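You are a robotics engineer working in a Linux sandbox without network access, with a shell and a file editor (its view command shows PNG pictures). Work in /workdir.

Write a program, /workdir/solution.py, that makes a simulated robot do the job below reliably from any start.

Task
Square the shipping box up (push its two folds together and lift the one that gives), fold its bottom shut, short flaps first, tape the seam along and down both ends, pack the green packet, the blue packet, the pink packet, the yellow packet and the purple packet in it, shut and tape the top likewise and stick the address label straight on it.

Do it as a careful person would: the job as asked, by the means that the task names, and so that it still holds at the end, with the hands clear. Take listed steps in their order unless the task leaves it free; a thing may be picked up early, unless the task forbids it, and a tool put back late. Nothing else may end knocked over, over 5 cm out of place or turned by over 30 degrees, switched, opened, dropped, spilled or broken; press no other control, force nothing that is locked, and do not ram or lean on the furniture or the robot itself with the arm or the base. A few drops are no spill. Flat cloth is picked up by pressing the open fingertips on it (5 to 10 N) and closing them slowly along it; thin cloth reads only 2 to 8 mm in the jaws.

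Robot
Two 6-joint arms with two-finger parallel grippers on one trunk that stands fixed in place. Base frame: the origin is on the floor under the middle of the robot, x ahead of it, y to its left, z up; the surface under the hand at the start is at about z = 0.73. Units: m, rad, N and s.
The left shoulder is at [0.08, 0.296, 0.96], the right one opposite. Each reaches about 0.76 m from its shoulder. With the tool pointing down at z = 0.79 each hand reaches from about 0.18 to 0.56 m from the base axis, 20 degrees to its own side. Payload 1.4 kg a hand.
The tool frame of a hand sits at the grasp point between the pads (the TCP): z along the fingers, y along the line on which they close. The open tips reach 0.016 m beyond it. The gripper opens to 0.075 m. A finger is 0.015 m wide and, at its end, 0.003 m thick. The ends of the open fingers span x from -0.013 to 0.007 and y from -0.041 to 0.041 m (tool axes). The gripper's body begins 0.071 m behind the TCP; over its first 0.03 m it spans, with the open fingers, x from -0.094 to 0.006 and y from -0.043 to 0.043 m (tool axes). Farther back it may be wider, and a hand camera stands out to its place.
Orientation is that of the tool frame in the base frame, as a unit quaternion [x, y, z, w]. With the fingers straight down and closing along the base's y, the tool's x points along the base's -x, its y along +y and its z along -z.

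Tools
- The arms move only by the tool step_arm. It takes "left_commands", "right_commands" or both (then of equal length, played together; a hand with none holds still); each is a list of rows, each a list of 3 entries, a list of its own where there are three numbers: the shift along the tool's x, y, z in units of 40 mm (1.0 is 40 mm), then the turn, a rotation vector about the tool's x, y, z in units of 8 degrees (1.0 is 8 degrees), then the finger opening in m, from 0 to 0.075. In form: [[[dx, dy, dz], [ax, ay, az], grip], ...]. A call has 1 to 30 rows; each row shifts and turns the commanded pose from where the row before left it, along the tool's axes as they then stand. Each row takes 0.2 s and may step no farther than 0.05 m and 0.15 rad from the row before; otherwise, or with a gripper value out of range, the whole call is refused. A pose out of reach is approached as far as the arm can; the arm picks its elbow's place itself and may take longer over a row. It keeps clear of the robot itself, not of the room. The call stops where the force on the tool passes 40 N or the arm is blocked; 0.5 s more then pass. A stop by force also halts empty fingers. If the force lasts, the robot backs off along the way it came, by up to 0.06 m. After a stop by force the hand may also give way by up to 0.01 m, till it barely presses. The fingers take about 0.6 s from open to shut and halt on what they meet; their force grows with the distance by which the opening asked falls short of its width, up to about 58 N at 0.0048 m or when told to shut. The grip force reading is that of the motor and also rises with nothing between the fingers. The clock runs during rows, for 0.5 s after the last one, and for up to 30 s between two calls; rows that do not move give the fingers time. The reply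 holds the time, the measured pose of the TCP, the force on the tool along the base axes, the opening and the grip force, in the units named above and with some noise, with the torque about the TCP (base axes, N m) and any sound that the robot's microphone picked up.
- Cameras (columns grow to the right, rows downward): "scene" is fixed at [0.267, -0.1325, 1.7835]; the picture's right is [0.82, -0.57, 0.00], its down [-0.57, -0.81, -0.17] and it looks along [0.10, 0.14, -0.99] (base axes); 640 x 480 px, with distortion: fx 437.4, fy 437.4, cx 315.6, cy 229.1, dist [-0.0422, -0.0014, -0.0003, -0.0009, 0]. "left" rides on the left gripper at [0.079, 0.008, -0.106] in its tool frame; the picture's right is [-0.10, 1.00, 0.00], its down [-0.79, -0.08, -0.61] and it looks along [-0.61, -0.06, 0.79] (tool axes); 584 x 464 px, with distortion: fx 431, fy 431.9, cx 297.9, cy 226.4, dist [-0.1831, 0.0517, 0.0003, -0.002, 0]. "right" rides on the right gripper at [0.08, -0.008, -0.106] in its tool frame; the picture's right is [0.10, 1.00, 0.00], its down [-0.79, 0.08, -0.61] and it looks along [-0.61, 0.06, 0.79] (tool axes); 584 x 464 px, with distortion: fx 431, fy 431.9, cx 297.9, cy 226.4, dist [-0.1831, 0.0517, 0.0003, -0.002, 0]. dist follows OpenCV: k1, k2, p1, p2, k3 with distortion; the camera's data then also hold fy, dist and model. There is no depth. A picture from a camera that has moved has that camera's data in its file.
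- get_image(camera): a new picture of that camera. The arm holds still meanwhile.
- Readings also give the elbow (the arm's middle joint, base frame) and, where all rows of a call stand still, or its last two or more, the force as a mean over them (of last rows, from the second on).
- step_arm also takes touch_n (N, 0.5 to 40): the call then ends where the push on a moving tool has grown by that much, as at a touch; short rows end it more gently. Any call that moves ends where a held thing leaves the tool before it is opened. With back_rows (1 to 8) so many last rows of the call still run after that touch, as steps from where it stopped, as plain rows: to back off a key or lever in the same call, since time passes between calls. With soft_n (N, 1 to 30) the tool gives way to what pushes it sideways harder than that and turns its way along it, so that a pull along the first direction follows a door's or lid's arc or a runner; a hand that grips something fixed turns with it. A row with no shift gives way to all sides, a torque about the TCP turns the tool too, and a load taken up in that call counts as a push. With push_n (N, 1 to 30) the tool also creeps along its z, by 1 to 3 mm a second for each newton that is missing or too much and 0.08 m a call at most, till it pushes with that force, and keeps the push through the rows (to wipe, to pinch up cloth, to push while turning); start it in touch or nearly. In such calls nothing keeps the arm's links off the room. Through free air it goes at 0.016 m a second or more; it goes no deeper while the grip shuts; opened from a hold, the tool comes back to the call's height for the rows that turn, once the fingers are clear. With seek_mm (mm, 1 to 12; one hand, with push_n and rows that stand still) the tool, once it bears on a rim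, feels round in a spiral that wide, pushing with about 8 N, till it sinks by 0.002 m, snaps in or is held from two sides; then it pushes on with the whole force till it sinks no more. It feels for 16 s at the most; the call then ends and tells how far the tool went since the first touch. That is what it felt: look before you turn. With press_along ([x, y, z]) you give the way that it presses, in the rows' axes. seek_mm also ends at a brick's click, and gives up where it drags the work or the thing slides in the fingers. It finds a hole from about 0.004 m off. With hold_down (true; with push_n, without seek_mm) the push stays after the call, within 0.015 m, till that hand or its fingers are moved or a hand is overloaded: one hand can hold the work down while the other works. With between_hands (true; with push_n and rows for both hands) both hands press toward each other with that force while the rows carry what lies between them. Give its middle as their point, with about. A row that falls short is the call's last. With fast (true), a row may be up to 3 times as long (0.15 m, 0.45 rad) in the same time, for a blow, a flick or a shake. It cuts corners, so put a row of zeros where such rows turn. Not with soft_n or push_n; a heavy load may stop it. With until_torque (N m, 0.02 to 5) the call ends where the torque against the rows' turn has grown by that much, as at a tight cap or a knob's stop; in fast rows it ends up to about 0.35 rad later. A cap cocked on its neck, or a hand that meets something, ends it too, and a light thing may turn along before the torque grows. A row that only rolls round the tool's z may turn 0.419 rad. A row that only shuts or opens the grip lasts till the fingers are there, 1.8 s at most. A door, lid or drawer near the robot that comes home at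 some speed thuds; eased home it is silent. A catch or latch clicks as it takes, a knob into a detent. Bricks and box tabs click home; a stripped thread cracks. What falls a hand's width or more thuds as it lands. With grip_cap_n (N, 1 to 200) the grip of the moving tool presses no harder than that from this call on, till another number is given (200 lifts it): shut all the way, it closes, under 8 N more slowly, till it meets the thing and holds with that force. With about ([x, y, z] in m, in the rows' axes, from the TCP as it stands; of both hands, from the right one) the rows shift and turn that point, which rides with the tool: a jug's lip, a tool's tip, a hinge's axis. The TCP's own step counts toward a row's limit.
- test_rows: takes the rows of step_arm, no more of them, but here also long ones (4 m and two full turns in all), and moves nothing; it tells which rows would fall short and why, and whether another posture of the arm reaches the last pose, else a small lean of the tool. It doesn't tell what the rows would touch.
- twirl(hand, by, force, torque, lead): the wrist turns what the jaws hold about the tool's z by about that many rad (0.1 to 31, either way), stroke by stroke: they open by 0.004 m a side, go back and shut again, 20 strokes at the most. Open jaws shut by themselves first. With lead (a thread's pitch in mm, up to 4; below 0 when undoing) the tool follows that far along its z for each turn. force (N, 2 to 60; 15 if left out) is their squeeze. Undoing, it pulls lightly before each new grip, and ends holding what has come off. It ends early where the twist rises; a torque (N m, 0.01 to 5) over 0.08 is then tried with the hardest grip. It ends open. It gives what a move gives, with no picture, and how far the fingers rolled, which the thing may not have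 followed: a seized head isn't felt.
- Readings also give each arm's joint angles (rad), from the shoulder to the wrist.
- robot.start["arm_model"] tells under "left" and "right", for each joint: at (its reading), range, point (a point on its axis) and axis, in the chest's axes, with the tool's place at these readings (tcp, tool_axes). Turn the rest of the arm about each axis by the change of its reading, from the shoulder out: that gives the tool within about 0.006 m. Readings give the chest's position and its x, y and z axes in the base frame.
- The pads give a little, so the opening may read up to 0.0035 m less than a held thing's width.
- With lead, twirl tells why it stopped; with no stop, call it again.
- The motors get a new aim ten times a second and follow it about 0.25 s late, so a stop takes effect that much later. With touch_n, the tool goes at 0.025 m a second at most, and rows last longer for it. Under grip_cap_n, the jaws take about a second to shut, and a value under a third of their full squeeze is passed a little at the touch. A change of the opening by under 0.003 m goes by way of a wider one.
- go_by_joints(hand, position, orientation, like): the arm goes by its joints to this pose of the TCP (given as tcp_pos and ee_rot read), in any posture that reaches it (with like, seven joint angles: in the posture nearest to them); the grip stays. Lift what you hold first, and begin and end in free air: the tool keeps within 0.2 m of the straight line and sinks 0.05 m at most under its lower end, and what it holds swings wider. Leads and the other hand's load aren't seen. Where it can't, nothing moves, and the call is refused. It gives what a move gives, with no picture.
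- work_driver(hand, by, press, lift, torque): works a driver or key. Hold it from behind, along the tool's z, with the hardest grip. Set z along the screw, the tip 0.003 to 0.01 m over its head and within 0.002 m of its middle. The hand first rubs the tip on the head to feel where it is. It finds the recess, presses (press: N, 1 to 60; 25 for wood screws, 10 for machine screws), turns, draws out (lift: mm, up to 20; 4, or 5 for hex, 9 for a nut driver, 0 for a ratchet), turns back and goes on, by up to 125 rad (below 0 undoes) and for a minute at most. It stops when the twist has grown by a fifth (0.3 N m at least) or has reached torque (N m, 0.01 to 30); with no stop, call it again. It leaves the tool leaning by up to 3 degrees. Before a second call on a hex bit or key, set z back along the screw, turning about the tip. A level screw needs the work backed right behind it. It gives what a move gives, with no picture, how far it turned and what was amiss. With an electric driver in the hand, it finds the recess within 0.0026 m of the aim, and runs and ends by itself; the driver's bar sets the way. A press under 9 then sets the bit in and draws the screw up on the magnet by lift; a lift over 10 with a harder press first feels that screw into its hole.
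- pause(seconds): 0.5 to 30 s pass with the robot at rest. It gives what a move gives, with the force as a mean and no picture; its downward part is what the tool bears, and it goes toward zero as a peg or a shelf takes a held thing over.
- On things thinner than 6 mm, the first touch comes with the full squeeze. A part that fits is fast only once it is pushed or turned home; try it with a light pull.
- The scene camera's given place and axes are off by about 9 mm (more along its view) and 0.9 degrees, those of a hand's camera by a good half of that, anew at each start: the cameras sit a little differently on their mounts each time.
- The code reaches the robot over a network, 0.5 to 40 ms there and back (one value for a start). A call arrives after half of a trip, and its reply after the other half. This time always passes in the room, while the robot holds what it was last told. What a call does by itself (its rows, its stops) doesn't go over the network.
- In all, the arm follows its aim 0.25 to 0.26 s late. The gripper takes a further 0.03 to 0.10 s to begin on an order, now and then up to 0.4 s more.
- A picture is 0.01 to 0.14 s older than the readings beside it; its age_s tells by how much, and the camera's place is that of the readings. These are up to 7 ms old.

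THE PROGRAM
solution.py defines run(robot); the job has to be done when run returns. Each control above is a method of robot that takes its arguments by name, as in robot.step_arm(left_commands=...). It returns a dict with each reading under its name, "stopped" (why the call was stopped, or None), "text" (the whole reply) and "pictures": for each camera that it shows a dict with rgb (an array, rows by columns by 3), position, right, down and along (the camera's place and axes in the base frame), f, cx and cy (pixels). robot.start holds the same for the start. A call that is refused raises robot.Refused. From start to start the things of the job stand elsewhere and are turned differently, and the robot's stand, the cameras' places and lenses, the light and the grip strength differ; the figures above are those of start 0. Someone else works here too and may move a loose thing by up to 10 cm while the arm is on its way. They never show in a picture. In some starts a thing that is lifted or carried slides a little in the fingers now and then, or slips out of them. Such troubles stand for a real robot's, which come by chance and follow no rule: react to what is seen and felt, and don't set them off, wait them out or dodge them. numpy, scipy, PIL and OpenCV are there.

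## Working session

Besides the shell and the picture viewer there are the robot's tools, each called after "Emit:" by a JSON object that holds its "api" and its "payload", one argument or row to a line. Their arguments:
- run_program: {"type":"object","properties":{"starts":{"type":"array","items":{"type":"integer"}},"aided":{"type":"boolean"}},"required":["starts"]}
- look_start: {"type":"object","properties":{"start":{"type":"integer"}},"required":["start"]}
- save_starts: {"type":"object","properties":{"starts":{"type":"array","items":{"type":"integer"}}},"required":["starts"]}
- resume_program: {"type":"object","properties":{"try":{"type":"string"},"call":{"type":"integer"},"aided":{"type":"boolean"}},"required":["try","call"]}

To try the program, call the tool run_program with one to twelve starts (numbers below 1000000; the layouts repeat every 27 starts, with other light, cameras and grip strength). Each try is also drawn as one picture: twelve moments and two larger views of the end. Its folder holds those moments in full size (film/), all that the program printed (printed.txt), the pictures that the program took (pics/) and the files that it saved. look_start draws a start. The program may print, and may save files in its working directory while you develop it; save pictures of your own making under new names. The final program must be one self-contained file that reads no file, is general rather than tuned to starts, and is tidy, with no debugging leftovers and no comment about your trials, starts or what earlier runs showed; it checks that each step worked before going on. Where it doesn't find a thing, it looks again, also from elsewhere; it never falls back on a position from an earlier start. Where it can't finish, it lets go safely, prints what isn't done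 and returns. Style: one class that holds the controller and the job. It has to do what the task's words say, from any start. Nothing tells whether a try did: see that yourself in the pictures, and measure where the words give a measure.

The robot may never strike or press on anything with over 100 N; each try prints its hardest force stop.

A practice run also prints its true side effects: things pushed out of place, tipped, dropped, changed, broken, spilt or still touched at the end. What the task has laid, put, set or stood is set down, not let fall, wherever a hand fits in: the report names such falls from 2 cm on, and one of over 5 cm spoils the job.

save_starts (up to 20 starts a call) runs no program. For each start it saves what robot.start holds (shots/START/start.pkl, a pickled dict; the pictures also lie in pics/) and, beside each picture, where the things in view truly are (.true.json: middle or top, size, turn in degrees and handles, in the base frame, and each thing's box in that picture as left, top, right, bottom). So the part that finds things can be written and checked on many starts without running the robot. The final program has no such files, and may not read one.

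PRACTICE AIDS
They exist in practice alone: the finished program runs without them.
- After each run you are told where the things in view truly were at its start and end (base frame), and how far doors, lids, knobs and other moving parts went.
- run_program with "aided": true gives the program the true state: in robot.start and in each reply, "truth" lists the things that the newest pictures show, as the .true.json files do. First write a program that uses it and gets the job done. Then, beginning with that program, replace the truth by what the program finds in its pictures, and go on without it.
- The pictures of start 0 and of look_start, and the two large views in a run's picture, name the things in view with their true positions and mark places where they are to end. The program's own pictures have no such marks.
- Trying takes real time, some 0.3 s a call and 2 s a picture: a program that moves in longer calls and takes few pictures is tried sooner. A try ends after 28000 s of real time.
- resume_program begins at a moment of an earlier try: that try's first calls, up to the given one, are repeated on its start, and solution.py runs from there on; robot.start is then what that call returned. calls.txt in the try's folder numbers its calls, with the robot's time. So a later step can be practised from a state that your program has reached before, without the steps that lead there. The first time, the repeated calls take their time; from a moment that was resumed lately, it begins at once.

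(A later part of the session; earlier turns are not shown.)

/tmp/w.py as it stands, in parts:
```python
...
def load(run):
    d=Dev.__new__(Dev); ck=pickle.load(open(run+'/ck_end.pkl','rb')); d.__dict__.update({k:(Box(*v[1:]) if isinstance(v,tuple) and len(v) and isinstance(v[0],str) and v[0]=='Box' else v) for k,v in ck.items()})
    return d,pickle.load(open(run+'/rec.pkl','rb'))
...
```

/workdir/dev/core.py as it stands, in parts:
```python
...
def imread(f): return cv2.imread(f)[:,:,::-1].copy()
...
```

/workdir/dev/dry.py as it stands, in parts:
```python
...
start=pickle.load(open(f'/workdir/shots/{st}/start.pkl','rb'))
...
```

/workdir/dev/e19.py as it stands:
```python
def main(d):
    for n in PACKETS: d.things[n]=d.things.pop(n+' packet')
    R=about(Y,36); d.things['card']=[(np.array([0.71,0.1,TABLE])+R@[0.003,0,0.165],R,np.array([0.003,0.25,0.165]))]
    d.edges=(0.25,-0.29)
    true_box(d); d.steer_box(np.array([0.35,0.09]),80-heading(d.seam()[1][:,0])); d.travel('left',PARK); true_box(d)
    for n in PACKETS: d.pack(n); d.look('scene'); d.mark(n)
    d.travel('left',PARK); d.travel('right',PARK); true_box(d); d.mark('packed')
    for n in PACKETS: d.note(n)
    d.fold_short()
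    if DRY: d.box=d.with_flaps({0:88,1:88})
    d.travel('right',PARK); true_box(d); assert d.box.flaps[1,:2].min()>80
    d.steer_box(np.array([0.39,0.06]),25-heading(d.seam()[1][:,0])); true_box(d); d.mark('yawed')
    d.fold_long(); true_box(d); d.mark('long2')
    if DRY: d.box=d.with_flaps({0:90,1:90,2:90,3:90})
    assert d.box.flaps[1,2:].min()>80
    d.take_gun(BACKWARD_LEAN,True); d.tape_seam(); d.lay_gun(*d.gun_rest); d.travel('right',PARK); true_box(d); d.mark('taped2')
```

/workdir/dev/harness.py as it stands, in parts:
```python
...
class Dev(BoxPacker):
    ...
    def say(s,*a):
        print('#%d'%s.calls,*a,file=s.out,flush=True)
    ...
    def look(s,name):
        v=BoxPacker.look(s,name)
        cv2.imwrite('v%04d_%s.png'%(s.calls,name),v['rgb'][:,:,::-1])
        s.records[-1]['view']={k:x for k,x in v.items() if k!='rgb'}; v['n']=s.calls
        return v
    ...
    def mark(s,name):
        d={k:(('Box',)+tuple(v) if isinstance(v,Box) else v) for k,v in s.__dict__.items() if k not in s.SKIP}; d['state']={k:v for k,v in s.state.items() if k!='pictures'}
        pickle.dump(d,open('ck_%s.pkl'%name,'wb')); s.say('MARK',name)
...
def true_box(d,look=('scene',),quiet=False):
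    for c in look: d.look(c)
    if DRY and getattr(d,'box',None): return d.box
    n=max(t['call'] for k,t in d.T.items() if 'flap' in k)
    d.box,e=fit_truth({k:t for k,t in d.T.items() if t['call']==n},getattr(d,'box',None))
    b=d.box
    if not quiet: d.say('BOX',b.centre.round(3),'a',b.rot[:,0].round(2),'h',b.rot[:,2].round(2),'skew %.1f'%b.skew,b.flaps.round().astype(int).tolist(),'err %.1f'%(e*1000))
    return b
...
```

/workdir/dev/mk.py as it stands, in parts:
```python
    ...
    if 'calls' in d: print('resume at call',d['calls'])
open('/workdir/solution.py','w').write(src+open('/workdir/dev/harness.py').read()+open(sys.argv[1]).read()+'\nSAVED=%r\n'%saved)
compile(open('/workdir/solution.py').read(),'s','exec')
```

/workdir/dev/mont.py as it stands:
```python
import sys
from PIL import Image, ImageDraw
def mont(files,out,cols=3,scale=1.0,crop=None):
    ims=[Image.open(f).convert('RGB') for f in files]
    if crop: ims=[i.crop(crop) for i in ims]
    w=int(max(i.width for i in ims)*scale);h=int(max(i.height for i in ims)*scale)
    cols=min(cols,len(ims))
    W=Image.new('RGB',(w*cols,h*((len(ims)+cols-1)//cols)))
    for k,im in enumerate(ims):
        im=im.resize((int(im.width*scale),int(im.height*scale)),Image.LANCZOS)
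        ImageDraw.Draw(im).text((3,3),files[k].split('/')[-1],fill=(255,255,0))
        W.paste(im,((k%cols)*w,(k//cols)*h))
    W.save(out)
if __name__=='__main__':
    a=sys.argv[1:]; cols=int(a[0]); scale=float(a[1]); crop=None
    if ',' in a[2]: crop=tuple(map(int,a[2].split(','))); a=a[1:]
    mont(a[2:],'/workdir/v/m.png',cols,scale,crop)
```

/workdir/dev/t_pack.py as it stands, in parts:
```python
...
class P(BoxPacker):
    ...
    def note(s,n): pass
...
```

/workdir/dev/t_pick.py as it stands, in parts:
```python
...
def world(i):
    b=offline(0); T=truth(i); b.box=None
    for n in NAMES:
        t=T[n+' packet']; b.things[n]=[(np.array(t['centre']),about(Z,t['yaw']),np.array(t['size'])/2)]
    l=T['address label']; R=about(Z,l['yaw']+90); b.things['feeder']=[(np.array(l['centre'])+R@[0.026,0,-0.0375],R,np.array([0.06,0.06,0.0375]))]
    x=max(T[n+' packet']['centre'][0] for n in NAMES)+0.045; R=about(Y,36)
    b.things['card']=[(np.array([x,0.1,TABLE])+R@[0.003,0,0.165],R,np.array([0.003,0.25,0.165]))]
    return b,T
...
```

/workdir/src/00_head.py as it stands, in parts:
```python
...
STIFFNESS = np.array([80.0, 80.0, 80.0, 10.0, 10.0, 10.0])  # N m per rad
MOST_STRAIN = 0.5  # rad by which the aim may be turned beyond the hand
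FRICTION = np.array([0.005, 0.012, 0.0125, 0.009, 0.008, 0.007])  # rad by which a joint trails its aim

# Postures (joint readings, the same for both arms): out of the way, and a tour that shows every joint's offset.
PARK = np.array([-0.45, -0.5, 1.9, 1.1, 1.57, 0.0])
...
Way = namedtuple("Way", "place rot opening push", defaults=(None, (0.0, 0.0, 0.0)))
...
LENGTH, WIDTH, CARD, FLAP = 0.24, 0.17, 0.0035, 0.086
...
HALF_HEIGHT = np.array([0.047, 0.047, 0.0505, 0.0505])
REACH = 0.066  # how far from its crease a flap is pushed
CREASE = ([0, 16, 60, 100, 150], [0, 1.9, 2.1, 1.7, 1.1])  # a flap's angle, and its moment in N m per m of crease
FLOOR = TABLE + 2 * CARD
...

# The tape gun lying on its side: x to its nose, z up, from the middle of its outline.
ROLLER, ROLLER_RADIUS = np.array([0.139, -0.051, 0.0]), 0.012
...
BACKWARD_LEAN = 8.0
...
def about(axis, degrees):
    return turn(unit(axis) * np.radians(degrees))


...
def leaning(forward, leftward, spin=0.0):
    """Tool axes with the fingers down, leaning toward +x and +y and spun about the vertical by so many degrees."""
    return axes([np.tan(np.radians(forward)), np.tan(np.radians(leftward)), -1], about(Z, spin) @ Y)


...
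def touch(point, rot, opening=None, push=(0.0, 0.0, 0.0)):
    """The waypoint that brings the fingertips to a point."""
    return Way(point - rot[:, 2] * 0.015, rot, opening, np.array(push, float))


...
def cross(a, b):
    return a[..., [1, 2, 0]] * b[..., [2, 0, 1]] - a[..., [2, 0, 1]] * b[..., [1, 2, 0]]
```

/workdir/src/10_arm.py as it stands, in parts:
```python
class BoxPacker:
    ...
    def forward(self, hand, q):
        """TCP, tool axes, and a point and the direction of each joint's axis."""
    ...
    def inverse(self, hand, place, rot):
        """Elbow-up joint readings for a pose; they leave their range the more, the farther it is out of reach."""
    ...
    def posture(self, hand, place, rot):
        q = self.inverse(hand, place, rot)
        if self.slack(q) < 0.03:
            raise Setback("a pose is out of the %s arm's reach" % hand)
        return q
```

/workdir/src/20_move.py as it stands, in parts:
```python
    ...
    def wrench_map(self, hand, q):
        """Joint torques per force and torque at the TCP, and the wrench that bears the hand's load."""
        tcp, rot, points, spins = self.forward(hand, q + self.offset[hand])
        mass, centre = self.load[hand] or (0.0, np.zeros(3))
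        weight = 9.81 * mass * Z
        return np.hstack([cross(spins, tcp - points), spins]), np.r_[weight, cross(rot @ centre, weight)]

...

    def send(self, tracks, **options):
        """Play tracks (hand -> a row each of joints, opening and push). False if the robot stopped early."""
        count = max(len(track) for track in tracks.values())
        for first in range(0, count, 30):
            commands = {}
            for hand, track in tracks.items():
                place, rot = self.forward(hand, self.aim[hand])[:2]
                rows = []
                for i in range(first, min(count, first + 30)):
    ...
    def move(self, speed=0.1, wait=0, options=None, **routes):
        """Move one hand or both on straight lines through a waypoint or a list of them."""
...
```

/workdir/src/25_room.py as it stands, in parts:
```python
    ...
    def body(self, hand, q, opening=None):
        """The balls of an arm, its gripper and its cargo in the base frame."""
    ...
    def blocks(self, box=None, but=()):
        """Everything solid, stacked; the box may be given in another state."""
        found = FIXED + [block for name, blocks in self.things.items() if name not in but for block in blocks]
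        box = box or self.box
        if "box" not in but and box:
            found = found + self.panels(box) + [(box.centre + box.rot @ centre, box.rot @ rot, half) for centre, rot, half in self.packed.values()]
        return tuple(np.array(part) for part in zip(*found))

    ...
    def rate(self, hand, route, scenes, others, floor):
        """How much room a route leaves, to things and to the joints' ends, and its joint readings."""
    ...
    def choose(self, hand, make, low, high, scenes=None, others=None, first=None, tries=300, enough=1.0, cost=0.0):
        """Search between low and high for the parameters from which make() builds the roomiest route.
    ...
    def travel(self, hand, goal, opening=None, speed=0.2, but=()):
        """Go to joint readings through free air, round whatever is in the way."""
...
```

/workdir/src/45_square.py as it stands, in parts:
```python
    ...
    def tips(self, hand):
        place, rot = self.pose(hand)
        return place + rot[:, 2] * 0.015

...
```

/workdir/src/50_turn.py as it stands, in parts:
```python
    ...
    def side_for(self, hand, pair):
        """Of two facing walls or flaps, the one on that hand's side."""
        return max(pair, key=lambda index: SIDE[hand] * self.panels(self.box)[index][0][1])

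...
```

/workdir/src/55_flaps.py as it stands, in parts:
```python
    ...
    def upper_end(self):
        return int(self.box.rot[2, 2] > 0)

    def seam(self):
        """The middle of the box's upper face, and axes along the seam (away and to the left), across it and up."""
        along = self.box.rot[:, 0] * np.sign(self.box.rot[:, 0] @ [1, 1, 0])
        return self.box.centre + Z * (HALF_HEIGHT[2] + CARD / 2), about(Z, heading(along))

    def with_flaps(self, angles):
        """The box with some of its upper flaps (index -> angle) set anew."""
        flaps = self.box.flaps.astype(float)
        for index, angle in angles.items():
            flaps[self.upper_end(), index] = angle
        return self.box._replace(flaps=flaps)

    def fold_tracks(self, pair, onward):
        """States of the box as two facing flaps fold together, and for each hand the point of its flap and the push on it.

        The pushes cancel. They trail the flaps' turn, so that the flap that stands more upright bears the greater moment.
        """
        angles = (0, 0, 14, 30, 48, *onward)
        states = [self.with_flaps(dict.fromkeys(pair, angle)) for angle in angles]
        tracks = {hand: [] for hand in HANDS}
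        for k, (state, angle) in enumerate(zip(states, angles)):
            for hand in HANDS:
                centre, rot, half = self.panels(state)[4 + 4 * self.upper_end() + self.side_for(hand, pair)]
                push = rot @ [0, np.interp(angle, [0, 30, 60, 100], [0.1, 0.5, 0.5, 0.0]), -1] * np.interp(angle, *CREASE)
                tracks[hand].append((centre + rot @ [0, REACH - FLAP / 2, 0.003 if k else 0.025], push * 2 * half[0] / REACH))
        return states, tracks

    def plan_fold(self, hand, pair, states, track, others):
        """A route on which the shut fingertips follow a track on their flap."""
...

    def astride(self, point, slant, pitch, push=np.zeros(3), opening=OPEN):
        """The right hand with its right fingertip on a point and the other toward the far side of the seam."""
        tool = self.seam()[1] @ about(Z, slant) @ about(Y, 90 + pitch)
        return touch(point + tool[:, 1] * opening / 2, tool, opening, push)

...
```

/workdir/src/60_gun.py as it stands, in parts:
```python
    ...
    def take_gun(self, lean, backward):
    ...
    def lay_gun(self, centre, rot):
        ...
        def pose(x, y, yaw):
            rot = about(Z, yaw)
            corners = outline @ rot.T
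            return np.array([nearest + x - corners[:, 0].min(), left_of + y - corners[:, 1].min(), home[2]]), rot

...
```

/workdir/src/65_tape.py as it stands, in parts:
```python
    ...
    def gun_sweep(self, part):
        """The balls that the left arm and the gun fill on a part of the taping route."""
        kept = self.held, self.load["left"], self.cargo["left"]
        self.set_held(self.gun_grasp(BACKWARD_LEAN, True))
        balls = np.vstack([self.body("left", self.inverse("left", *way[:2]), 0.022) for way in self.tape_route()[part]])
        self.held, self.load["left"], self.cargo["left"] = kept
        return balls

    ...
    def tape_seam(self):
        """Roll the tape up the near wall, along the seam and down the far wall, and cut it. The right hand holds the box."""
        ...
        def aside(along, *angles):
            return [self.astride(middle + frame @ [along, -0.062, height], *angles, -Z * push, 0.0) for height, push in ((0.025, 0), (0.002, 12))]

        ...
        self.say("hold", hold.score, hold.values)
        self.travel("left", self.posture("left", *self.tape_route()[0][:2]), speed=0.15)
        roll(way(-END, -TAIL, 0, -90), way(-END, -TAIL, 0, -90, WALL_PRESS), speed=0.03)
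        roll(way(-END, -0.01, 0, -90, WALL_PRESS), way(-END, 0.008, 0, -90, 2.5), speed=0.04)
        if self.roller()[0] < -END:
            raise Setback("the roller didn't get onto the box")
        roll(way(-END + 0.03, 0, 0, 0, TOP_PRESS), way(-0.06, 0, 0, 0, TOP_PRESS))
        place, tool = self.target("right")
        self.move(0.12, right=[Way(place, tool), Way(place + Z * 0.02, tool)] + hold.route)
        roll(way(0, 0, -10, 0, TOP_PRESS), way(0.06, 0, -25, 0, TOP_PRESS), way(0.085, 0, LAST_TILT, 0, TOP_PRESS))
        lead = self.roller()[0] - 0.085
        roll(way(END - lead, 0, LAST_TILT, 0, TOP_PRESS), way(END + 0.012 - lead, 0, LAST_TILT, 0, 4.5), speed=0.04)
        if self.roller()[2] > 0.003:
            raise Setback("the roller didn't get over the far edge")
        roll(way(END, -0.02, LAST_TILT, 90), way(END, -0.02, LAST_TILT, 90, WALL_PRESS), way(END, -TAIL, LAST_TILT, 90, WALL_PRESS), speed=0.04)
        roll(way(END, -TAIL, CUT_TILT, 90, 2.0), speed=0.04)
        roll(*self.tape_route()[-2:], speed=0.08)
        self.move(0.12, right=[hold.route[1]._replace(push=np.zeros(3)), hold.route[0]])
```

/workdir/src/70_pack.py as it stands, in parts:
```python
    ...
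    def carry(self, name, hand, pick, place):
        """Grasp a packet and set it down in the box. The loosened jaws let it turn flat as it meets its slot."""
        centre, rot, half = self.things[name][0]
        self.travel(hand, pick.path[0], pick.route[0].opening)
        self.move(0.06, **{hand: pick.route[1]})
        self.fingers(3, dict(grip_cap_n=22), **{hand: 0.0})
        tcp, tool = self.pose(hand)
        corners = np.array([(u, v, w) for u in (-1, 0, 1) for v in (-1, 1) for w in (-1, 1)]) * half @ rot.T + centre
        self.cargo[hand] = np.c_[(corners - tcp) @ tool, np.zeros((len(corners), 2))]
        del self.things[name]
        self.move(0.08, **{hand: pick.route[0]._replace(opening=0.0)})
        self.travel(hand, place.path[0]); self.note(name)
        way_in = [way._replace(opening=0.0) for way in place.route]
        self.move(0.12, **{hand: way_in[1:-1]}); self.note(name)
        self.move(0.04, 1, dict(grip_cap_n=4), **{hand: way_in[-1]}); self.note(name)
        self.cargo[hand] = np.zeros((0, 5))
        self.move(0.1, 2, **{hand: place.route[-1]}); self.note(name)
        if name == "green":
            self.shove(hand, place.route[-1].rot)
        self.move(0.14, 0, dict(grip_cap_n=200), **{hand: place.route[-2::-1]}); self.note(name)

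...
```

```bash
cd /workdir
python3 - <<'E'
import json
for i in (0,9):
  for c in ('scene','right'):
    for t in json.load(open(f'/workdir/shots/{i}/pics/000_{c}.true.json'))['things']:
        if 'label' in t['name']: print(i,c,t)
E
ls runs/006_start9 runs/006_start9/pics | head -80 | tr '\n' ' '; ls v | tr '\n' ' '
```

```text
0 scene {'name': 'address label', 'centre': [0.465, -0.124, 0.805], 'size': [0.076, 0.114, 0.0], 'yaw': -85.0, 'tilt': 0, 'foot_top_z': [0.804, 0.806], 'box': [355, 226, 414, 283]}
0 right {'name': 'address label', 'centre': [0.465, -0.124, 0.805], 'size': [0.076, 0.114, 0.0], 'yaw': -85.0, 'tilt': 0, 'foot_top_z': [0.804, 0.806], 'box': [595, 248, 612, 274]}
9 scene {'name': 'address label', 'centre': [0.48, -0.2, 0.805], 'size': [0.076, 0.114, 0.0], 'yaw': -90.0, 'tilt': 0, 'foot_top_z': [0.804, 0.806], 'box': [312, 69, 363, 116]}
9 scene {'name': 'label feeder', 'centre': [0.506, -0.2, 0.767], 'size': [0.12, 0.118, 0.075], 'yaw': -90.0, 'tilt': 0, 'foot_top_z': [0.73, 0.805], 'box': [294, 54, 375, 117]}
9 right {'name': 'address label', 'centre': [0.48, -0.2, 0.805], 'size': [0.076, 0.114, 0.0], 'yaw': -90.0, 'tilt': 0, 'foot_top_z': [0.804, 0.806], 'box': [60, 190, 160, 277]}
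9 right {'name': 'label feeder', 'centre': [0.506, -0.2, 0.767], 'size': [0.12, 0.118, 0.075], 'yaw': -90.0, 'tilt': 0, 'foot_top_z': [0.73, 0.805], 'box': [47, 173, 210, 322]}
runs/006_start9: calls.txt ck_end.pkl film film.png log.txt pics printed.txt rec.pkl solution.py v0002_scene.png v0004_left.png v0006_left.png v0008_left.png v0010_left.png v0012_left.png v0014_left.png v0016_left.png v0018_left.png v0020_left.png v0023_right.png v0025_right.png v0027_right.png v0029_right.png v0031_right.png v0033_right.png v0035_right.png v0037_right.png v0039_right.png views.pkl  runs/006_start9/pics: 000_left.json 000_left.png 000_right.json 000_right.png 000_scene.json 000_scene.png 002_scene.json 002_scene.png 004_left.json 004_left.png 007_left.json 007_left.png 009_left.json 009_left.png 011_left.json 011_left.png 014_left.json 014_left.png 016_left.json 016_left.png 018_left.json 018_left.png 021_left.json 021_left.png 023_left.json 023_left.png 027_right.json 027_right.png 029_right.json 029_right.png 031_right.json 031_right.png 034_right.json 034_right.png 036_right.json 036_right.png 039_right.json 039_right.png 041_right.json 041_right.png 044_right.json 044_right.png 046_right.json 046_right.png a.png b.png m.png m2.png scenes0.png scenes1.png scenes2.png 
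```

```bash
cd /workdir; python3 dev/mont.py 3 1 runs/006_start9/v00{23,25,27,29,31,33,35,37,39}_right.png; python3 -c "
import cv2
a=cv2.imread('/workdir/v/m.png'); print(a.shape)"
```

```text
(1392, 1752, 3)
```

View /workdir/v/m.png

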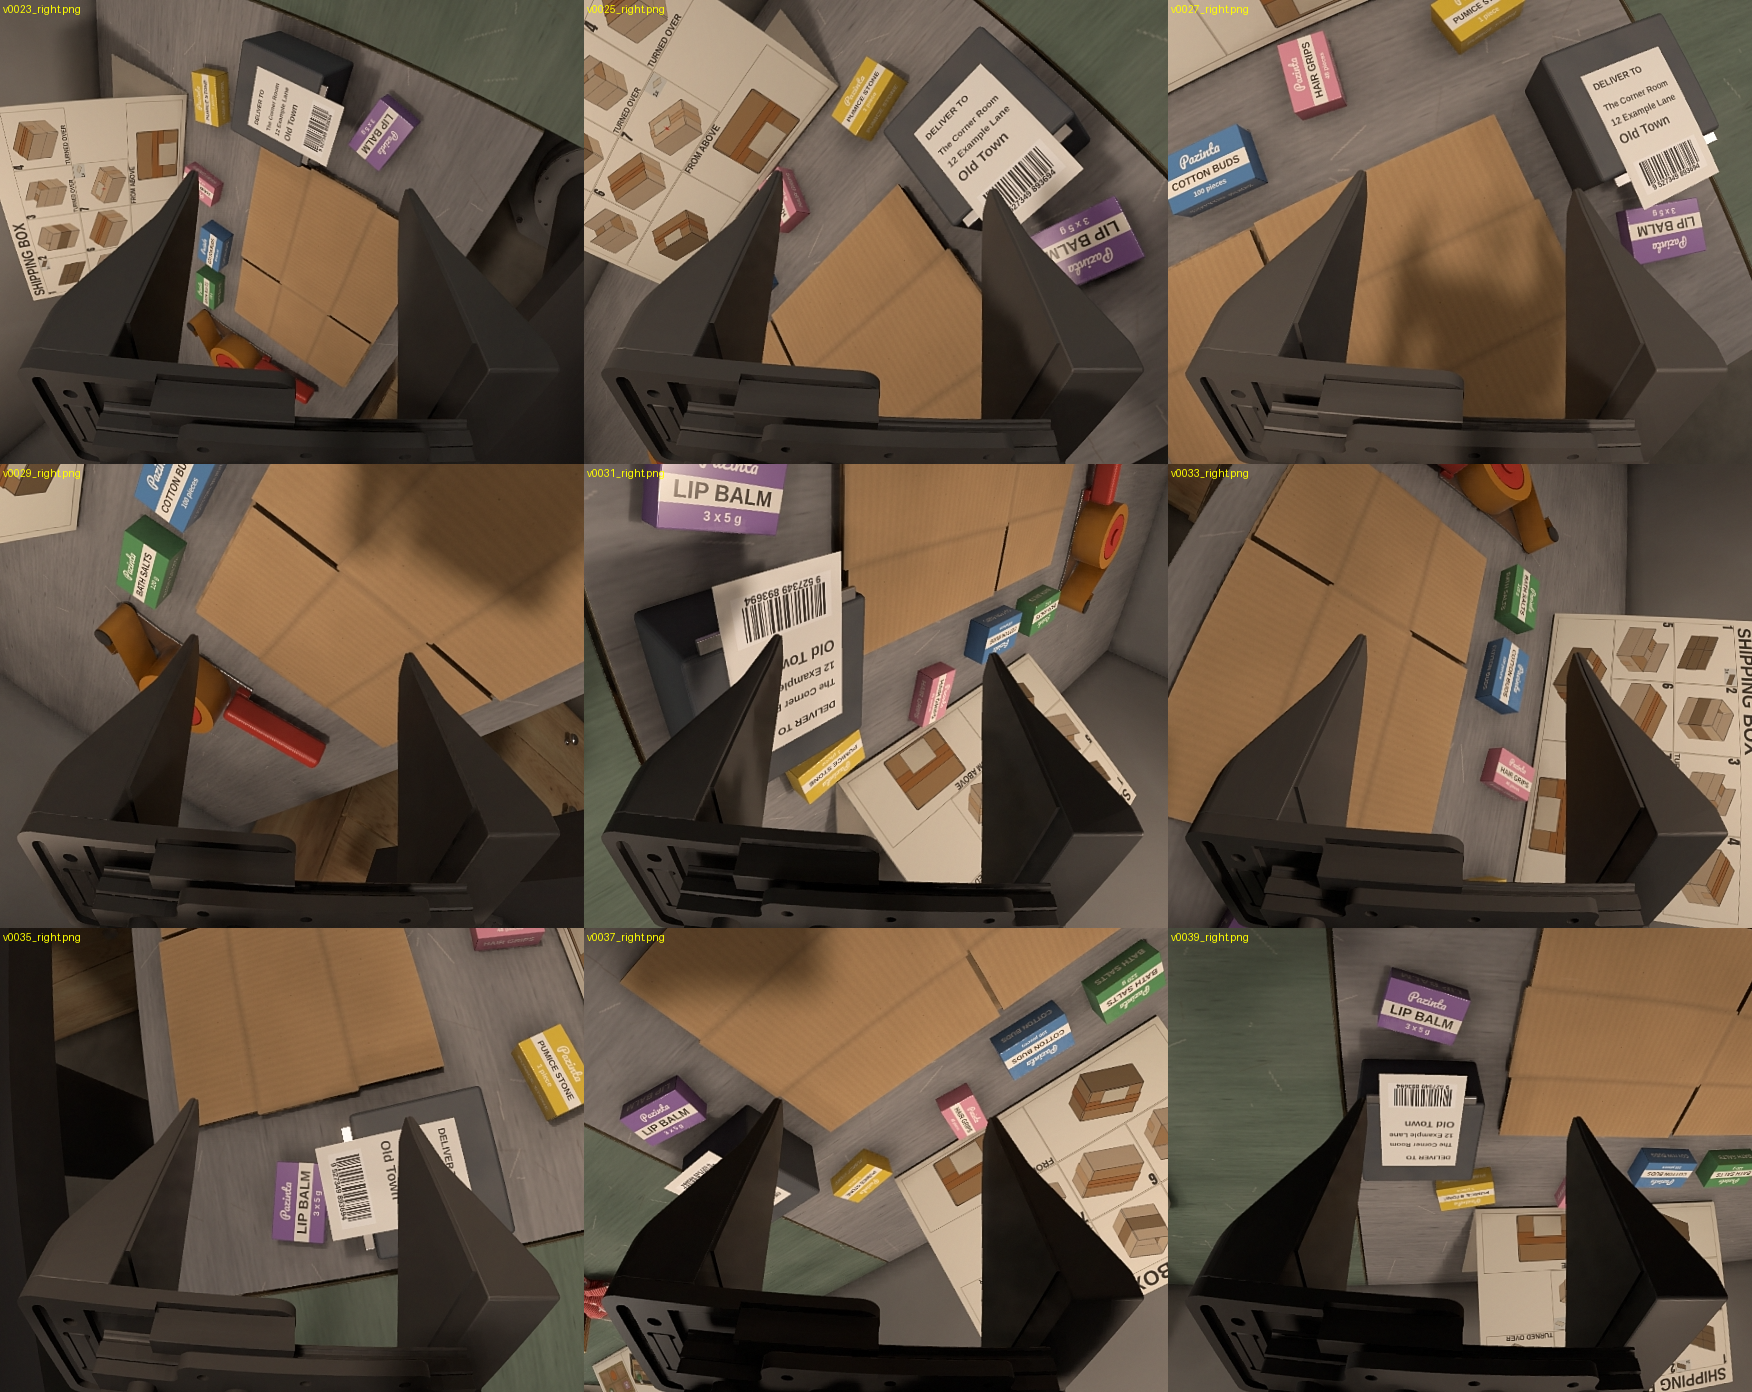

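```bash
cd /workdir; cat > dev/t_label.py <<'E'
exec(open('/workdir/dev/t_pick.py').read().split("if __name__")[0])
for i in range(27):
    b,T=world(i); l=T['address label']; c=np.array(l['centre']); R=about(Z,l['yaw']+90)
    b.things={k:v for k,v in b.things.items() if k in('card',)}
    b.things['feeder']=[(c+R@[0.026,0,-0.0375],R,np.array([0.06,0.06,0.0375]))]
    o='%2d %.3f %.3f %4.0f '%(i,c[0],c[1],l['yaw']+90)
    for hand in ('right','left'):
      for pitch in (25,35,45,55,65):
        best=-9
        for roll in (90,-90):
            tool=R@about(Y,90+pitch)@about(Z,roll); p=c+R@[-0.057+0.015,0,0]
            route=[touch(p+R@[-0.03,0,-0.005],tool,0.03),touch(p,tool,0.0),touch(p+R@[0.0,0,0.06],tool,0.0)]
            s,path=b.rate(hand,route,[b.blocks(but=['feeder'])]*3,[None]*3,-99); 
            if s>best: best=s; w=b.forward(hand,path[0])[2]
        o+=' %4.1f'%best
        if pitch==45 and hand=='right': e=w[3].round(2)
      o+=' |'
    print(o,e)
E
python3 dev/t_label.py; grep -rn "meet the robot" runs/*/log.txt | cut -c1-260 | head
```

```text
 0 0.465 -0.124    5  -0.4  1.5  1.5  1.5  1.5 |  0.2  1.5  1.5 -1.8 -3.2 | [ 0.23 -0.21  0.98]
 1 0.430 -0.200    0  -1.9  0.2  1.5  1.5  1.5 | -1.4 -2.2 -3.3 -4.6 -4.9 | [ 0.2  -0.18  0.99]
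 2 0.516 -0.130    1   1.5  1.5  1.5  1.5  1.5 |  1.5  1.5  0.5 -2.8 -3.2 | [ 0.28 -0.12  0.99]
 3 0.480 -0.150    0   0.2  1.5  1.5  1.5  1.5 |  0.8  1.5  0.5 -2.6 -3.7 | [ 0.25 -0.13  0.99]
 4 0.474 -0.183    5  -0.7  1.5  1.5  1.5  1.5 | -2.2 -3.3 -4.5 -5.2 -5.1 | [ 0.23 -0.26  0.98]
 5 0.413 -0.098    0  -2.0 -0.7  1.3  1.5  1.5 | -2.0 -0.6  1.4  1.5  1.5 | [ 0.2  -0.08  1.  ]
 6 0.487 -0.142    2   0.4  1.5  1.5  1.5  1.5 |  1.3  1.5 -1.0 -2.8 -3.9 | [ 0.24 -0.21  0.98]
 7 0.372 -0.186   18  -8.1 -1.6 -0.3  0.8  1.5 | -6.8 -7.2 -6.9 -6.9 -7.1 | [ 0.13 -0.24  0.98]
 8 0.480 -0.200    0  -0.3  1.5  1.5  1.5  1.5 | -1.6 -2.9 -4.0 -4.2 -4.2 | [ 0.23 -0.26  0.98]
 9 0.480 -0.200    0  -0.3  1.5  1.5  1.5  1.5 | -1.6 -2.9 -4.0 -4.2 -4.2 | [ 0.23 -0.26  0.98]
10 0.579 -0.197    3   1.5  1.5  1.5  1.5  1.5 | -1.5 -2.5 -3.1 -4.1 -6.1 | [ 0.33 -0.26  0.98]
11 0.480 -0.200    0  -0.3  1.5  1.5  1.5  1.5 | -1.6 -2.9 -4.0 -4.2 -4.2 | [ 0.23 -0.26  0.98]
12 0.530 -0.200    0   1.5  1.5  1.5  1.5  1.5 | -1.7 -2.7 -3.2 -3.5 -3.9 | [ 0.28 -0.25  0.98]
13 0.480 -0.100    0   0.7  1.5  1.5  1.5  1.5 |  0.8  1.5  1.5  1.5 -1.5 | [ 0.25 -0.09  0.99]
14 0.490 -0.170  -12   1.5  1.5  1.5  1.5  1.5 |  1.2  1.5  1.5 -1.5 -1.6 | [ 0.28 -0.11  0.99]
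15 0.475 -0.186    5  -0.7  1.5  1.5  1.5  1.5 | -2.4 -3.5 -4.7 -5.2 -5.1 | [ 0.23 -0.26  0.98]
16 0.480 -0.150    0   0.2  1.5  1.5  1.5  1.5 |  0.8  1.5  0.5 -2.6 -3.7 | [ 0.25 -0.13  0.99]
17 0.507 -0.175    9   0.4  1.5  1.5  1.5  1.5 | -3.6 -4.8 -5.3 -5.4 -5.2 | [ 0.27 -0.26  0.98]
18 0.480 -0.150    0   0.2  1.5  1.5  1.5  1.5 |  0.8  1.5  0.5 -2.6 -3.7 | [ 0.25 -0.13  0.99]
19 0.518 -0.101    2   1.5  1.5  1.5  1.5  1.5 |  1.5  1.5  1.5 -1.4 -3.0 | [ 0.28 -0.09  0.99]
20 0.530 -0.150    0   1.5  1.5  1.5  1.5  1.5 |  1.5  1.3 -2.5 -3.0 -3.0 | [ 0.28 -0.21  0.98]
21 0.339 -0.076    1  -3.6 -2.3 -1.4 -0.1  0.6 | -3.5 -2.3 -1.3 -0.0  0.7 | [ 0.13 -0.06  1.  ]
22 0.523 -0.191   -6   1.5  1.5  1.5  1.5  1.5 |  1.5 -1.5 -2.0 -2.3 -2.5 | [ 0.29 -0.15  0.99]
23 0.430 -0.150    0  -1.8  0.2  1.5  1.5  1.5 | -1.5  0.3  1.5 -1.4 -2.8 | [ 0.2  -0.14  0.99]
24 0.523 -0.092   -1   1.5  1.5  1.5  1.5  1.5 |  1.5  1.5  1.5  1.5 -2.3 | [ 0.29 -0.07  0.99]
25 0.458 -0.169   -1  -0.6  1.4  1.5  1.5  1.5 | -0.6  1.5 -1.6 -3.0 -4.1 | [ 0.23 -0.15  0.99]
26 0.480 -0.200    0  -0.3  1.5  1.5  1.5  1.5 | -1.6 -2.9 -4.0 -4.2 -4.2 | [ 0.23 -0.26  0.98]
runs/022_start9/log.txt:10:#34 81.0 |l [0.294 0.042 0.94 ] e[ 0.   2.5 -3.9] 0.8d F[-3.9  2.8 -9.4] g21.8/60  left hand out of reach, approached as far as the arm can: row 13 (row 13: the arm would meet the robot's body; short by 0.004 m and 0.017 rad)
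runs/022_start9/log.txt:12:#35 83.7 |l [0.292 0.08  0.94 ] e[ -4.3 -28.8  -3.6] 1.2d F[ 30.6  -9.4 -23.6] g21.8/60  left hand out of reach, approached as far as the arm can: row 11 (row 11: the arm would meet the robot's body; short by 0.006 m and 0.017 rad)
runs/024_start9/log.txt:112:#171 155.9 |l [0.302 0.224 0.772] e[-1.5 -1.4  3.8] 0.9d F[ 2.6 -2.  -4.7] g0.0/40 |r [ 0.417 -0.193  0.779] e[-1.3 10.6 12.1] 3.0d F[ 2.5  0.  -5.4] g0.0/40  left hand out of reach, approached as far as the arm can: row 3 (row 3: t
runs/024_start9/log.txt:113:#172 156.7 |l [0.302 0.224 0.772] e[-1.5 -1.4 25.3] 0.9d F[ 12.5 -13.5 -27.1] g0.0/40 |r [ 0.417 -0.193  0.773] e[-2.1 10.9 16.6] 3.2d F[ 3.6  0.5 -6.9] g0.0/40  left hand out of reach, approached as far as the arm can: row 1 (row 1
runs/024_start9/log.txt:114:#173 157.4 |l [0.302 0.224 0.772] e[-3.6  6.3 25.3] 0.9d F[ 18.4 -28.1 -45.3] g0.0/40 |r [ 0.412 -0.193  0.761] e[-3.2 -1.3  5.2] 2.5d F[  3.    9.3 -11.6] g0.0/40  left hand out of reach, approached as far as the arm can: row 1 (ro
runs/024_start9/log.txt:115:#174 158.2 |l [0.302 0.224 0.772] e[-3.6  6.3 13.3] 0.9d F[ 13.  -21.8 -33.1] g0.0/40 |r [ 0.412 -0.191  0.762] e[ -3.6   1.3 -14.4] 2.3d F[-3.1  2.7  0. ] g0.0/41  left hand out of reach, approached as far as the arm can: row 1 (ro
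runs/024_start9/log.txt:116:#176 158.9 |l [0.302 0.224 0.772] e[-3.6  6.3 13.3] 0.9d F[ 13.9 -24.7 -33.2] g0.0/41 |r [ 0.402 -0.189  0.759] e[-13.    3.6 -17.1] 3.1d F[-3.6  3.9  6.3] g0.0/41  left hand out of reach, approached as far as the arm can: row 1 (ro
runs/024_start9/log.txt:117:#178 159.7 |l [0.303 0.224 0.772] e[-3.3  5.8 13.4] 0.9d F[ 14.5 -27.1 -32.2] g0.0/40 |r [ 0.404 -0.187  0.764] e[-11.4   5.5 -11.9] 3.0d F[-3.9  6.6  6.3] g0.0/41  left hand out of reach, approached as far as the arm can: row 1 (ro
runs/024_start9/log.txt:118:#180 160.5 |l [0.303 0.224 0.772] e[-3.3  5.8 13.4] 0.9d F[ 15.4 -30.  -32.3] g0.0/41 |r [ 0.407 -0.183  0.772] e[-8.7  9.3 -3.7] 3.0d F[-3.3 10.1  2.9] g0.0/40  left hand out of reach, approached as far as the arm can: row 1 (row 1
runs/024_start9/log.txt:126:#195 172.8 |l [0.305 0.21  0.753] e[  1.4 -15.5 -29.6] 3.3d F[-19.6  29.   41. ] g0.0/40 |r [ 0.407 -0.183  0.761] e[-11.5  20.5 -51.4] 3.5d F[-15.  -20.7  27.2] g0.0/41  left hand out of reach, approached as far as the arm can: row
```

```bash
cd /workdir; python3 - <<'E'
s=open('src/00_head.py').read()
s=s.replace("# The tape gun lying","LABEL = np.array([0.114, 0.076])\nPINCH = 0.015  # how much of the label's end the fingers take\n\n# The tape gun lying")
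s=s.replace("MOST_STRAIN = 0.5  # rad by which the aim may be turned beyond the hand\n","MOST_STRAIN = 0.5  # rad by which the aim may be turned beyond the hand\nMOST_LAG = 0.08  # how far the aim may stay beyond the hand before the arm counts as blocked\n")
s=s.replace("REACH = 0.066  # how far from its crease a flap is pushed\n","REACH = (0.066, 0.066, 0.071, 0.071)  # how far from its crease a flap is pushed\nSPREAD = 0.055  # the opening with which one hand holds both long flaps\n")
open('src/00_head.py','w').write(s)
s=open('src/20_move.py').read()
s=s.replace('''    def send(self, tracks''','''    def bear_down(self, hand, way, force):
        """The waypoint with the fingertips pressing down with a force, or with as much of it as the arm can keep up."""
        jac = self.wrench_map(hand, self.inverse(hand, *way[:2]))[0][:, :3]
        push = -Z * min(force, MOST_LAG / np.linalg.norm(jac.T @ (jac[:, 2] / STIFFNESS)))
        return way._replace(push=np.r_[push, cross(way.rot[:, 2] * 0.015, push)])

    def send(self, tracks''')
open('src/20_move.py','w').write(s)
s=open('src/55_flaps.py').read()
s=s.replace('''                tracks[hand].append((centre + rot @ [0, REACH - FLAP / 2, 0.003 if k else 0.025], push * 2 * half[0] / REACH))''',
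'''                reach = REACH[pair[0]]
                tracks[hand].append((centre + rot @ [0, reach - FLAP / 2, 0.003 if k else 0.025], push * 2 * half[0] / reach))''')
a=s.index("    def astride")
s=s[:a]+'''    def astride(self, point, slant, pitch, push=np.zeros(3), opening=0.0, tilt=0.0):
        """The right hand with its right fingertip on a point and the other, raised by a tilt, toward the far side of the seam."""
        tool = self.seam()[1] @ about(Z, slant) @ about(X, tilt) @ about(Y, 90 + pitch)
        return touch(point + tool[:, 1] * opening / 2, tool, opening, np.r_[push, cross(tool @ [0, -opening / 2, 0.015], push)])

    def fold_long(self):
        """Fold both long flaps and leave the right hand's fingers spread on the two, clear of the tape's start."""
        states, tracks = self.fold_tracks((2, 3), (68, 90, 90))
        along = self.seam()[1][:, 0]
        shares = [state.flaps[self.upper_end(), self.side_for("right", (2, 3))] / 90 for state in states]
        openings = [0.0] * (len(states) - 1) + [SPREAD]

        def route(shift, slant, pitch, first_slant, first_pitch):
            return [self.astride(point + along * shift, np.interp(share, [0, 1], [first_slant, slant]),
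                                 np.interp(share, [0, 1], [first_pitch, pitch]), push, opening)
                    for (point, push), share, opening in zip(tracks["right"], shares, openings)]

        right = self.choose("right", route, [0.0, 42, 42, 55, 10], [0.08, 54, 75, 90, 25], [self.blocks(state) for state in states],
                            [None] * (len(states) - 1) + [self.gun_sweep(slice(5))], first=[0.05, 50, 62, 65, 18], tries=400,
                            cost=np.array([1, 0.003, 0.008, 0, 0]))
        left = self.plan_fold("left", (2, 3), states, [(point + along * right.values[0], push) for point, push in tracks["left"]],
                              [self.body("right", q, opening) for q, opening in zip(right.path, openings)])
        self.say("long", left.score, left.values, right.score, right.values)
        self.travel("right", right.path[0], 0.0)
        self.travel("left", left.path[0], 0.0)
        for part in (slice(1, 5), slice(5, 7)):
            self.move(0.06, left=left.route[part], right=right.route[part]); true_box(self, ())
        point, push = tracks["right"][-1]
        spread = partial(self.astride, point + along * right.values[0], *right.values[1:3], push * 1.15)
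        self.move(0.06, right=[spread(0.0, 10)] + [spread(SPREAD * share, 10) for share in (0.2, 0.4, 0.6, 0.8, 1, 1, 1)]); astraddle(self)
        hold = self.bear_down("right", right.route[-1], 13.5)
        self.move(0.06, right=hold); astraddle(self)
        off = left.route[-1]._replace(push=np.zeros(3))
        self.move(0.06, left=[off, off._replace(place=off.place - off.rot[:, 2] * 0.02 + Z * 0.01)]); astraddle(self)
'''
open('src/55_flaps.py','w').write(s)
s=open('src/65_tape.py').read()
s=s.replace("return [self.astride(middle + frame @ [along, -0.062, height], *angles, -Z * push, 0.0) for height, push in ((0.025, 0), (0.002, 12))]",
"return [self.astride(middle + frame @ [along, -0.062, height], *angles) for height in (0.025, 0.002)]")
s=s.replace("Way(place + Z * 0.02, tool)] + hold.route)","Way(place + Z * 0.02, tool), hold.route[0], self.bear_down(\"right\", hold.route[1], 12)])")
s=s.replace("right=[hold.route[1]._replace(push=np.zeros(3)), hold.route[0]])","right=hold.route[::-1])")
open('src/65_tape.py','w').write(s)
s=open('src/70_pack.py').read()
s=s.replace('''        self.move(0.1, 2, **{hand: place.route[-1]}); self.note(name)''','''        self.move(0.1, 2, dict(grip_cap_n=200), **{hand: place.route[-1]}); self.note(name)''').replace("self.move(0.14, 0, dict(grip_cap_n=200), **","self.move(0.14, **")
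open('src/70_pack.py','w').write(s)
open('src/75_label.py','w').write('''
    # ---------------------------------------------------------------- the label

    @staticmethod
    def nip(point, frame, pitch, roll, opening):
        """The jaws one above the other, pitched down along the frame's x, with the lower fingertip on a point."""
        tool = frame @ about(Y, 90 + pitch) @ about(Z, roll)
        return touch(point + tool[:, 1] * np.sign(tool[2, 1]) * opening / 2, tool, opening)

    def take_label(self):
        """Pinch the end that overhangs the feeder and peel the label off. Returns the hand's pitch and roll."""
        centre, rot = self.label

        def route(roll, pitch):
            return [self.nip(centre + rot @ [along - LABEL[0] / 2, 0, height], rot, pitch, roll, opening) for along, height, opening in (
                (-0.025, -0.018, 0.045), (PINCH - 0.002, -0.02, 0.045), (PINCH - 0.001, -0.004, 0.02), (PINCH - 0.001, -0.002, 0.0),
                (PINCH + 0.02, 0.07, 0.0), (PINCH + 0.02, 0.13, 0.0))]

        roll, choice = max(((roll, self.choose("right", partial(route, roll), [38], [70], [self.blocks(but=["feeder"])] * 6, first=[40],
                                               tries=30, cost=0.01)) for roll in (90, -90)), key=lambda found: found[1].score)
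        self.say("label", roll, choice.score, choice.values)
        self.travel("right", choice.path[0], 0.045)
        self.move(0.04, right=choice.route[1]); sheet(self, "right")
        self.move(0.03, right=choice.route[2]); sheet(self, "right")
        self.move(0.03, 3, right=choice.route[3]); sheet(self, "right")
        self.move(0.04, right=choice.route[4]); sheet(self, "right")
        self.move(0.06, right=choice.route[5]); sheet(self, "right", "scene")
        return choice.values[0], roll

    def stick_label(self, pitch, roll):
        """Lay the label on the left flap, free end first, press that down, let go and pat it all over."""
        middle, frame = self.seam()
        spot, free = middle + frame @ [0, 0.041, 0], LABEL[0] - PINCH

        def lay(angle, back=0.0, up=0.0, opening=0.0):
            point = spot + frame @ (X * (LABEL[0] / 2 - back) - about(Y, angle) @ X * free + Z * up)
            return self.nip(point, frame, 40, roll, opening)

        def pats(*angles):
            return [touch(spot + frame @ [along, 0, up], frame @ leaning(*angles), 0.05) for along in (0.045, 0.022, 0.0, -0.022, -0.045)
                    for up in (0.012, 0.001)]

        self.travel("right", self.posture("right", *lay(55, up=0.04)[:2]), speed=0.15); sheet(self, "right", "scene")
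        for angle in (55, 40, 20, 3):
            self.move(0.04, right=lay(angle)); sheet(self, "right")
        right = self.body("right", self.goal["right"], 0.02)
        choice = self.choose("left", pats, [-30, -45, -15], [30, 10, 15], others=[right] * 4 + [None] * 6, first=[0, -15, 0])
        self.say("pat", choice.score, choice.values)
        down = [self.bear_down("left", way, 5) if k % 2 else way for k, way in enumerate(choice.route)]
        self.travel("left", choice.path[0], 0.05); sheet(self, "left")
        self.move(0.06, left=down[1:3][:1] + [choice.route[1]] + down[2:4]); sheet(self, "left", "right")
        self.move(0.05, 3, right=lay(3, opening=0.016)); sheet(self, "right")
        self.move(0.04, right=lay(3, 0.035, 0.004, 0.016)); sheet(self, "right")
        self.move(0.1, right=lay(3, 0.05, 0.05, 0.016)); sheet(self, "right")
        self.travel("right", PARK)
        for k in (4, 6, 8):
            self.move(0.08, left=[choice.route[k - 1], down[k - 2], down[k], down[k + 1]]); sheet(self)
        self.move(0.08, left=[choice.route[9], choice.route[8]]); sheet(self, "left")
''')
s=open('src/60_gun.py').read()
s+='''
    def return_gun(self):
        self.take_gun(self.gun_lean, False)
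        self.lay_gun(*self.gun_home)
'''
open('src/60_gun.py','w').write(s)
open('dev/harness.py','a').write('''def astraddle(d):
    b=true_box(d,(),True); m,F=d.seam(); p,R=d.pose('right'); g=d.state['right_finger_gap']
    d.say('   flaps',b.flaps[d.upper_end()].round(),[((p+R@[0.004,s*g/2,0.015]-m)@F*1000).round(0) for s in(1,-1)])
def sheet(d,*cams):
    for c in cams: d.look(c)
    t=d.T['address label']; m,F=d.seam(); d.say('    label',t['centre'],((t['centre']-m)@F*1000).round(0),'size',t['size'],'yaw',t['yaw'],'tilt',t['tilt'],t['foot_top_z'],'' if t['call']==d.calls else 'OLD','tips',d.tips('right').round(3))
''')
open('dev/e20.py','w').write('''def main(d):
    true_box(d); l=d.T['address label']; d.label=(np.array(l['centre']),about(Z,l['yaw']+90))
    d.fold_long(); true_box(d); d.mark('long2')
    if DRY: d.box=d.with_flaps({0:90,1:90,2:90,3:90})
    assert d.box.flaps[1,2:].min()>80
    d.take_gun(BACKWARD_LEAN,True); astraddle(d)
    try: d.tape_seam()
    except Setback:
        if not DRY: raise
    d.lay_gun(*d.gun_rest); d.travel('right',PARK); true_box(d); d.mark('taped2')
    d.return_gun(); d.travel('left',PARK); true_box(d); d.mark('back')
    held=d.take_label(); d.mark('peeled')
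    d.stick_label(*held); d.travel('left',PARK); sheet(d,'scene')
Dev.SKIP+=('last',)
''')
E
python3 dev/mk.py dev/e20.py runs/048_start9/ck_yawed.pkl; time python3 dev/dry.py 9 resume; grep -E "long|hold|label [-0-9]|pat" /tmp/dry/log.txt | cut -c1-300
```

```text
resume at call 224
dry: 132 s, 305 calls
#225 long 0.7476589964130465 [123.6758 -36.0851  55.2486  60.     -15.     -27.6007  11.8001  16.4867] 0.8406228062170114 [ 0.0758 53.9834 46.7971 63.4229 21.0103]
#233 MARK long2
#237 hold 0.9640488882780598 [ 0.0261 88.0294 31.0427]
#263 label -90 0.9990092045286917 [39.9009]
#286 pat 1.0 [-22.137 -13.756   0.087]
real	0m19.186s
user	0m18.544s
sys	0m0.537s
```

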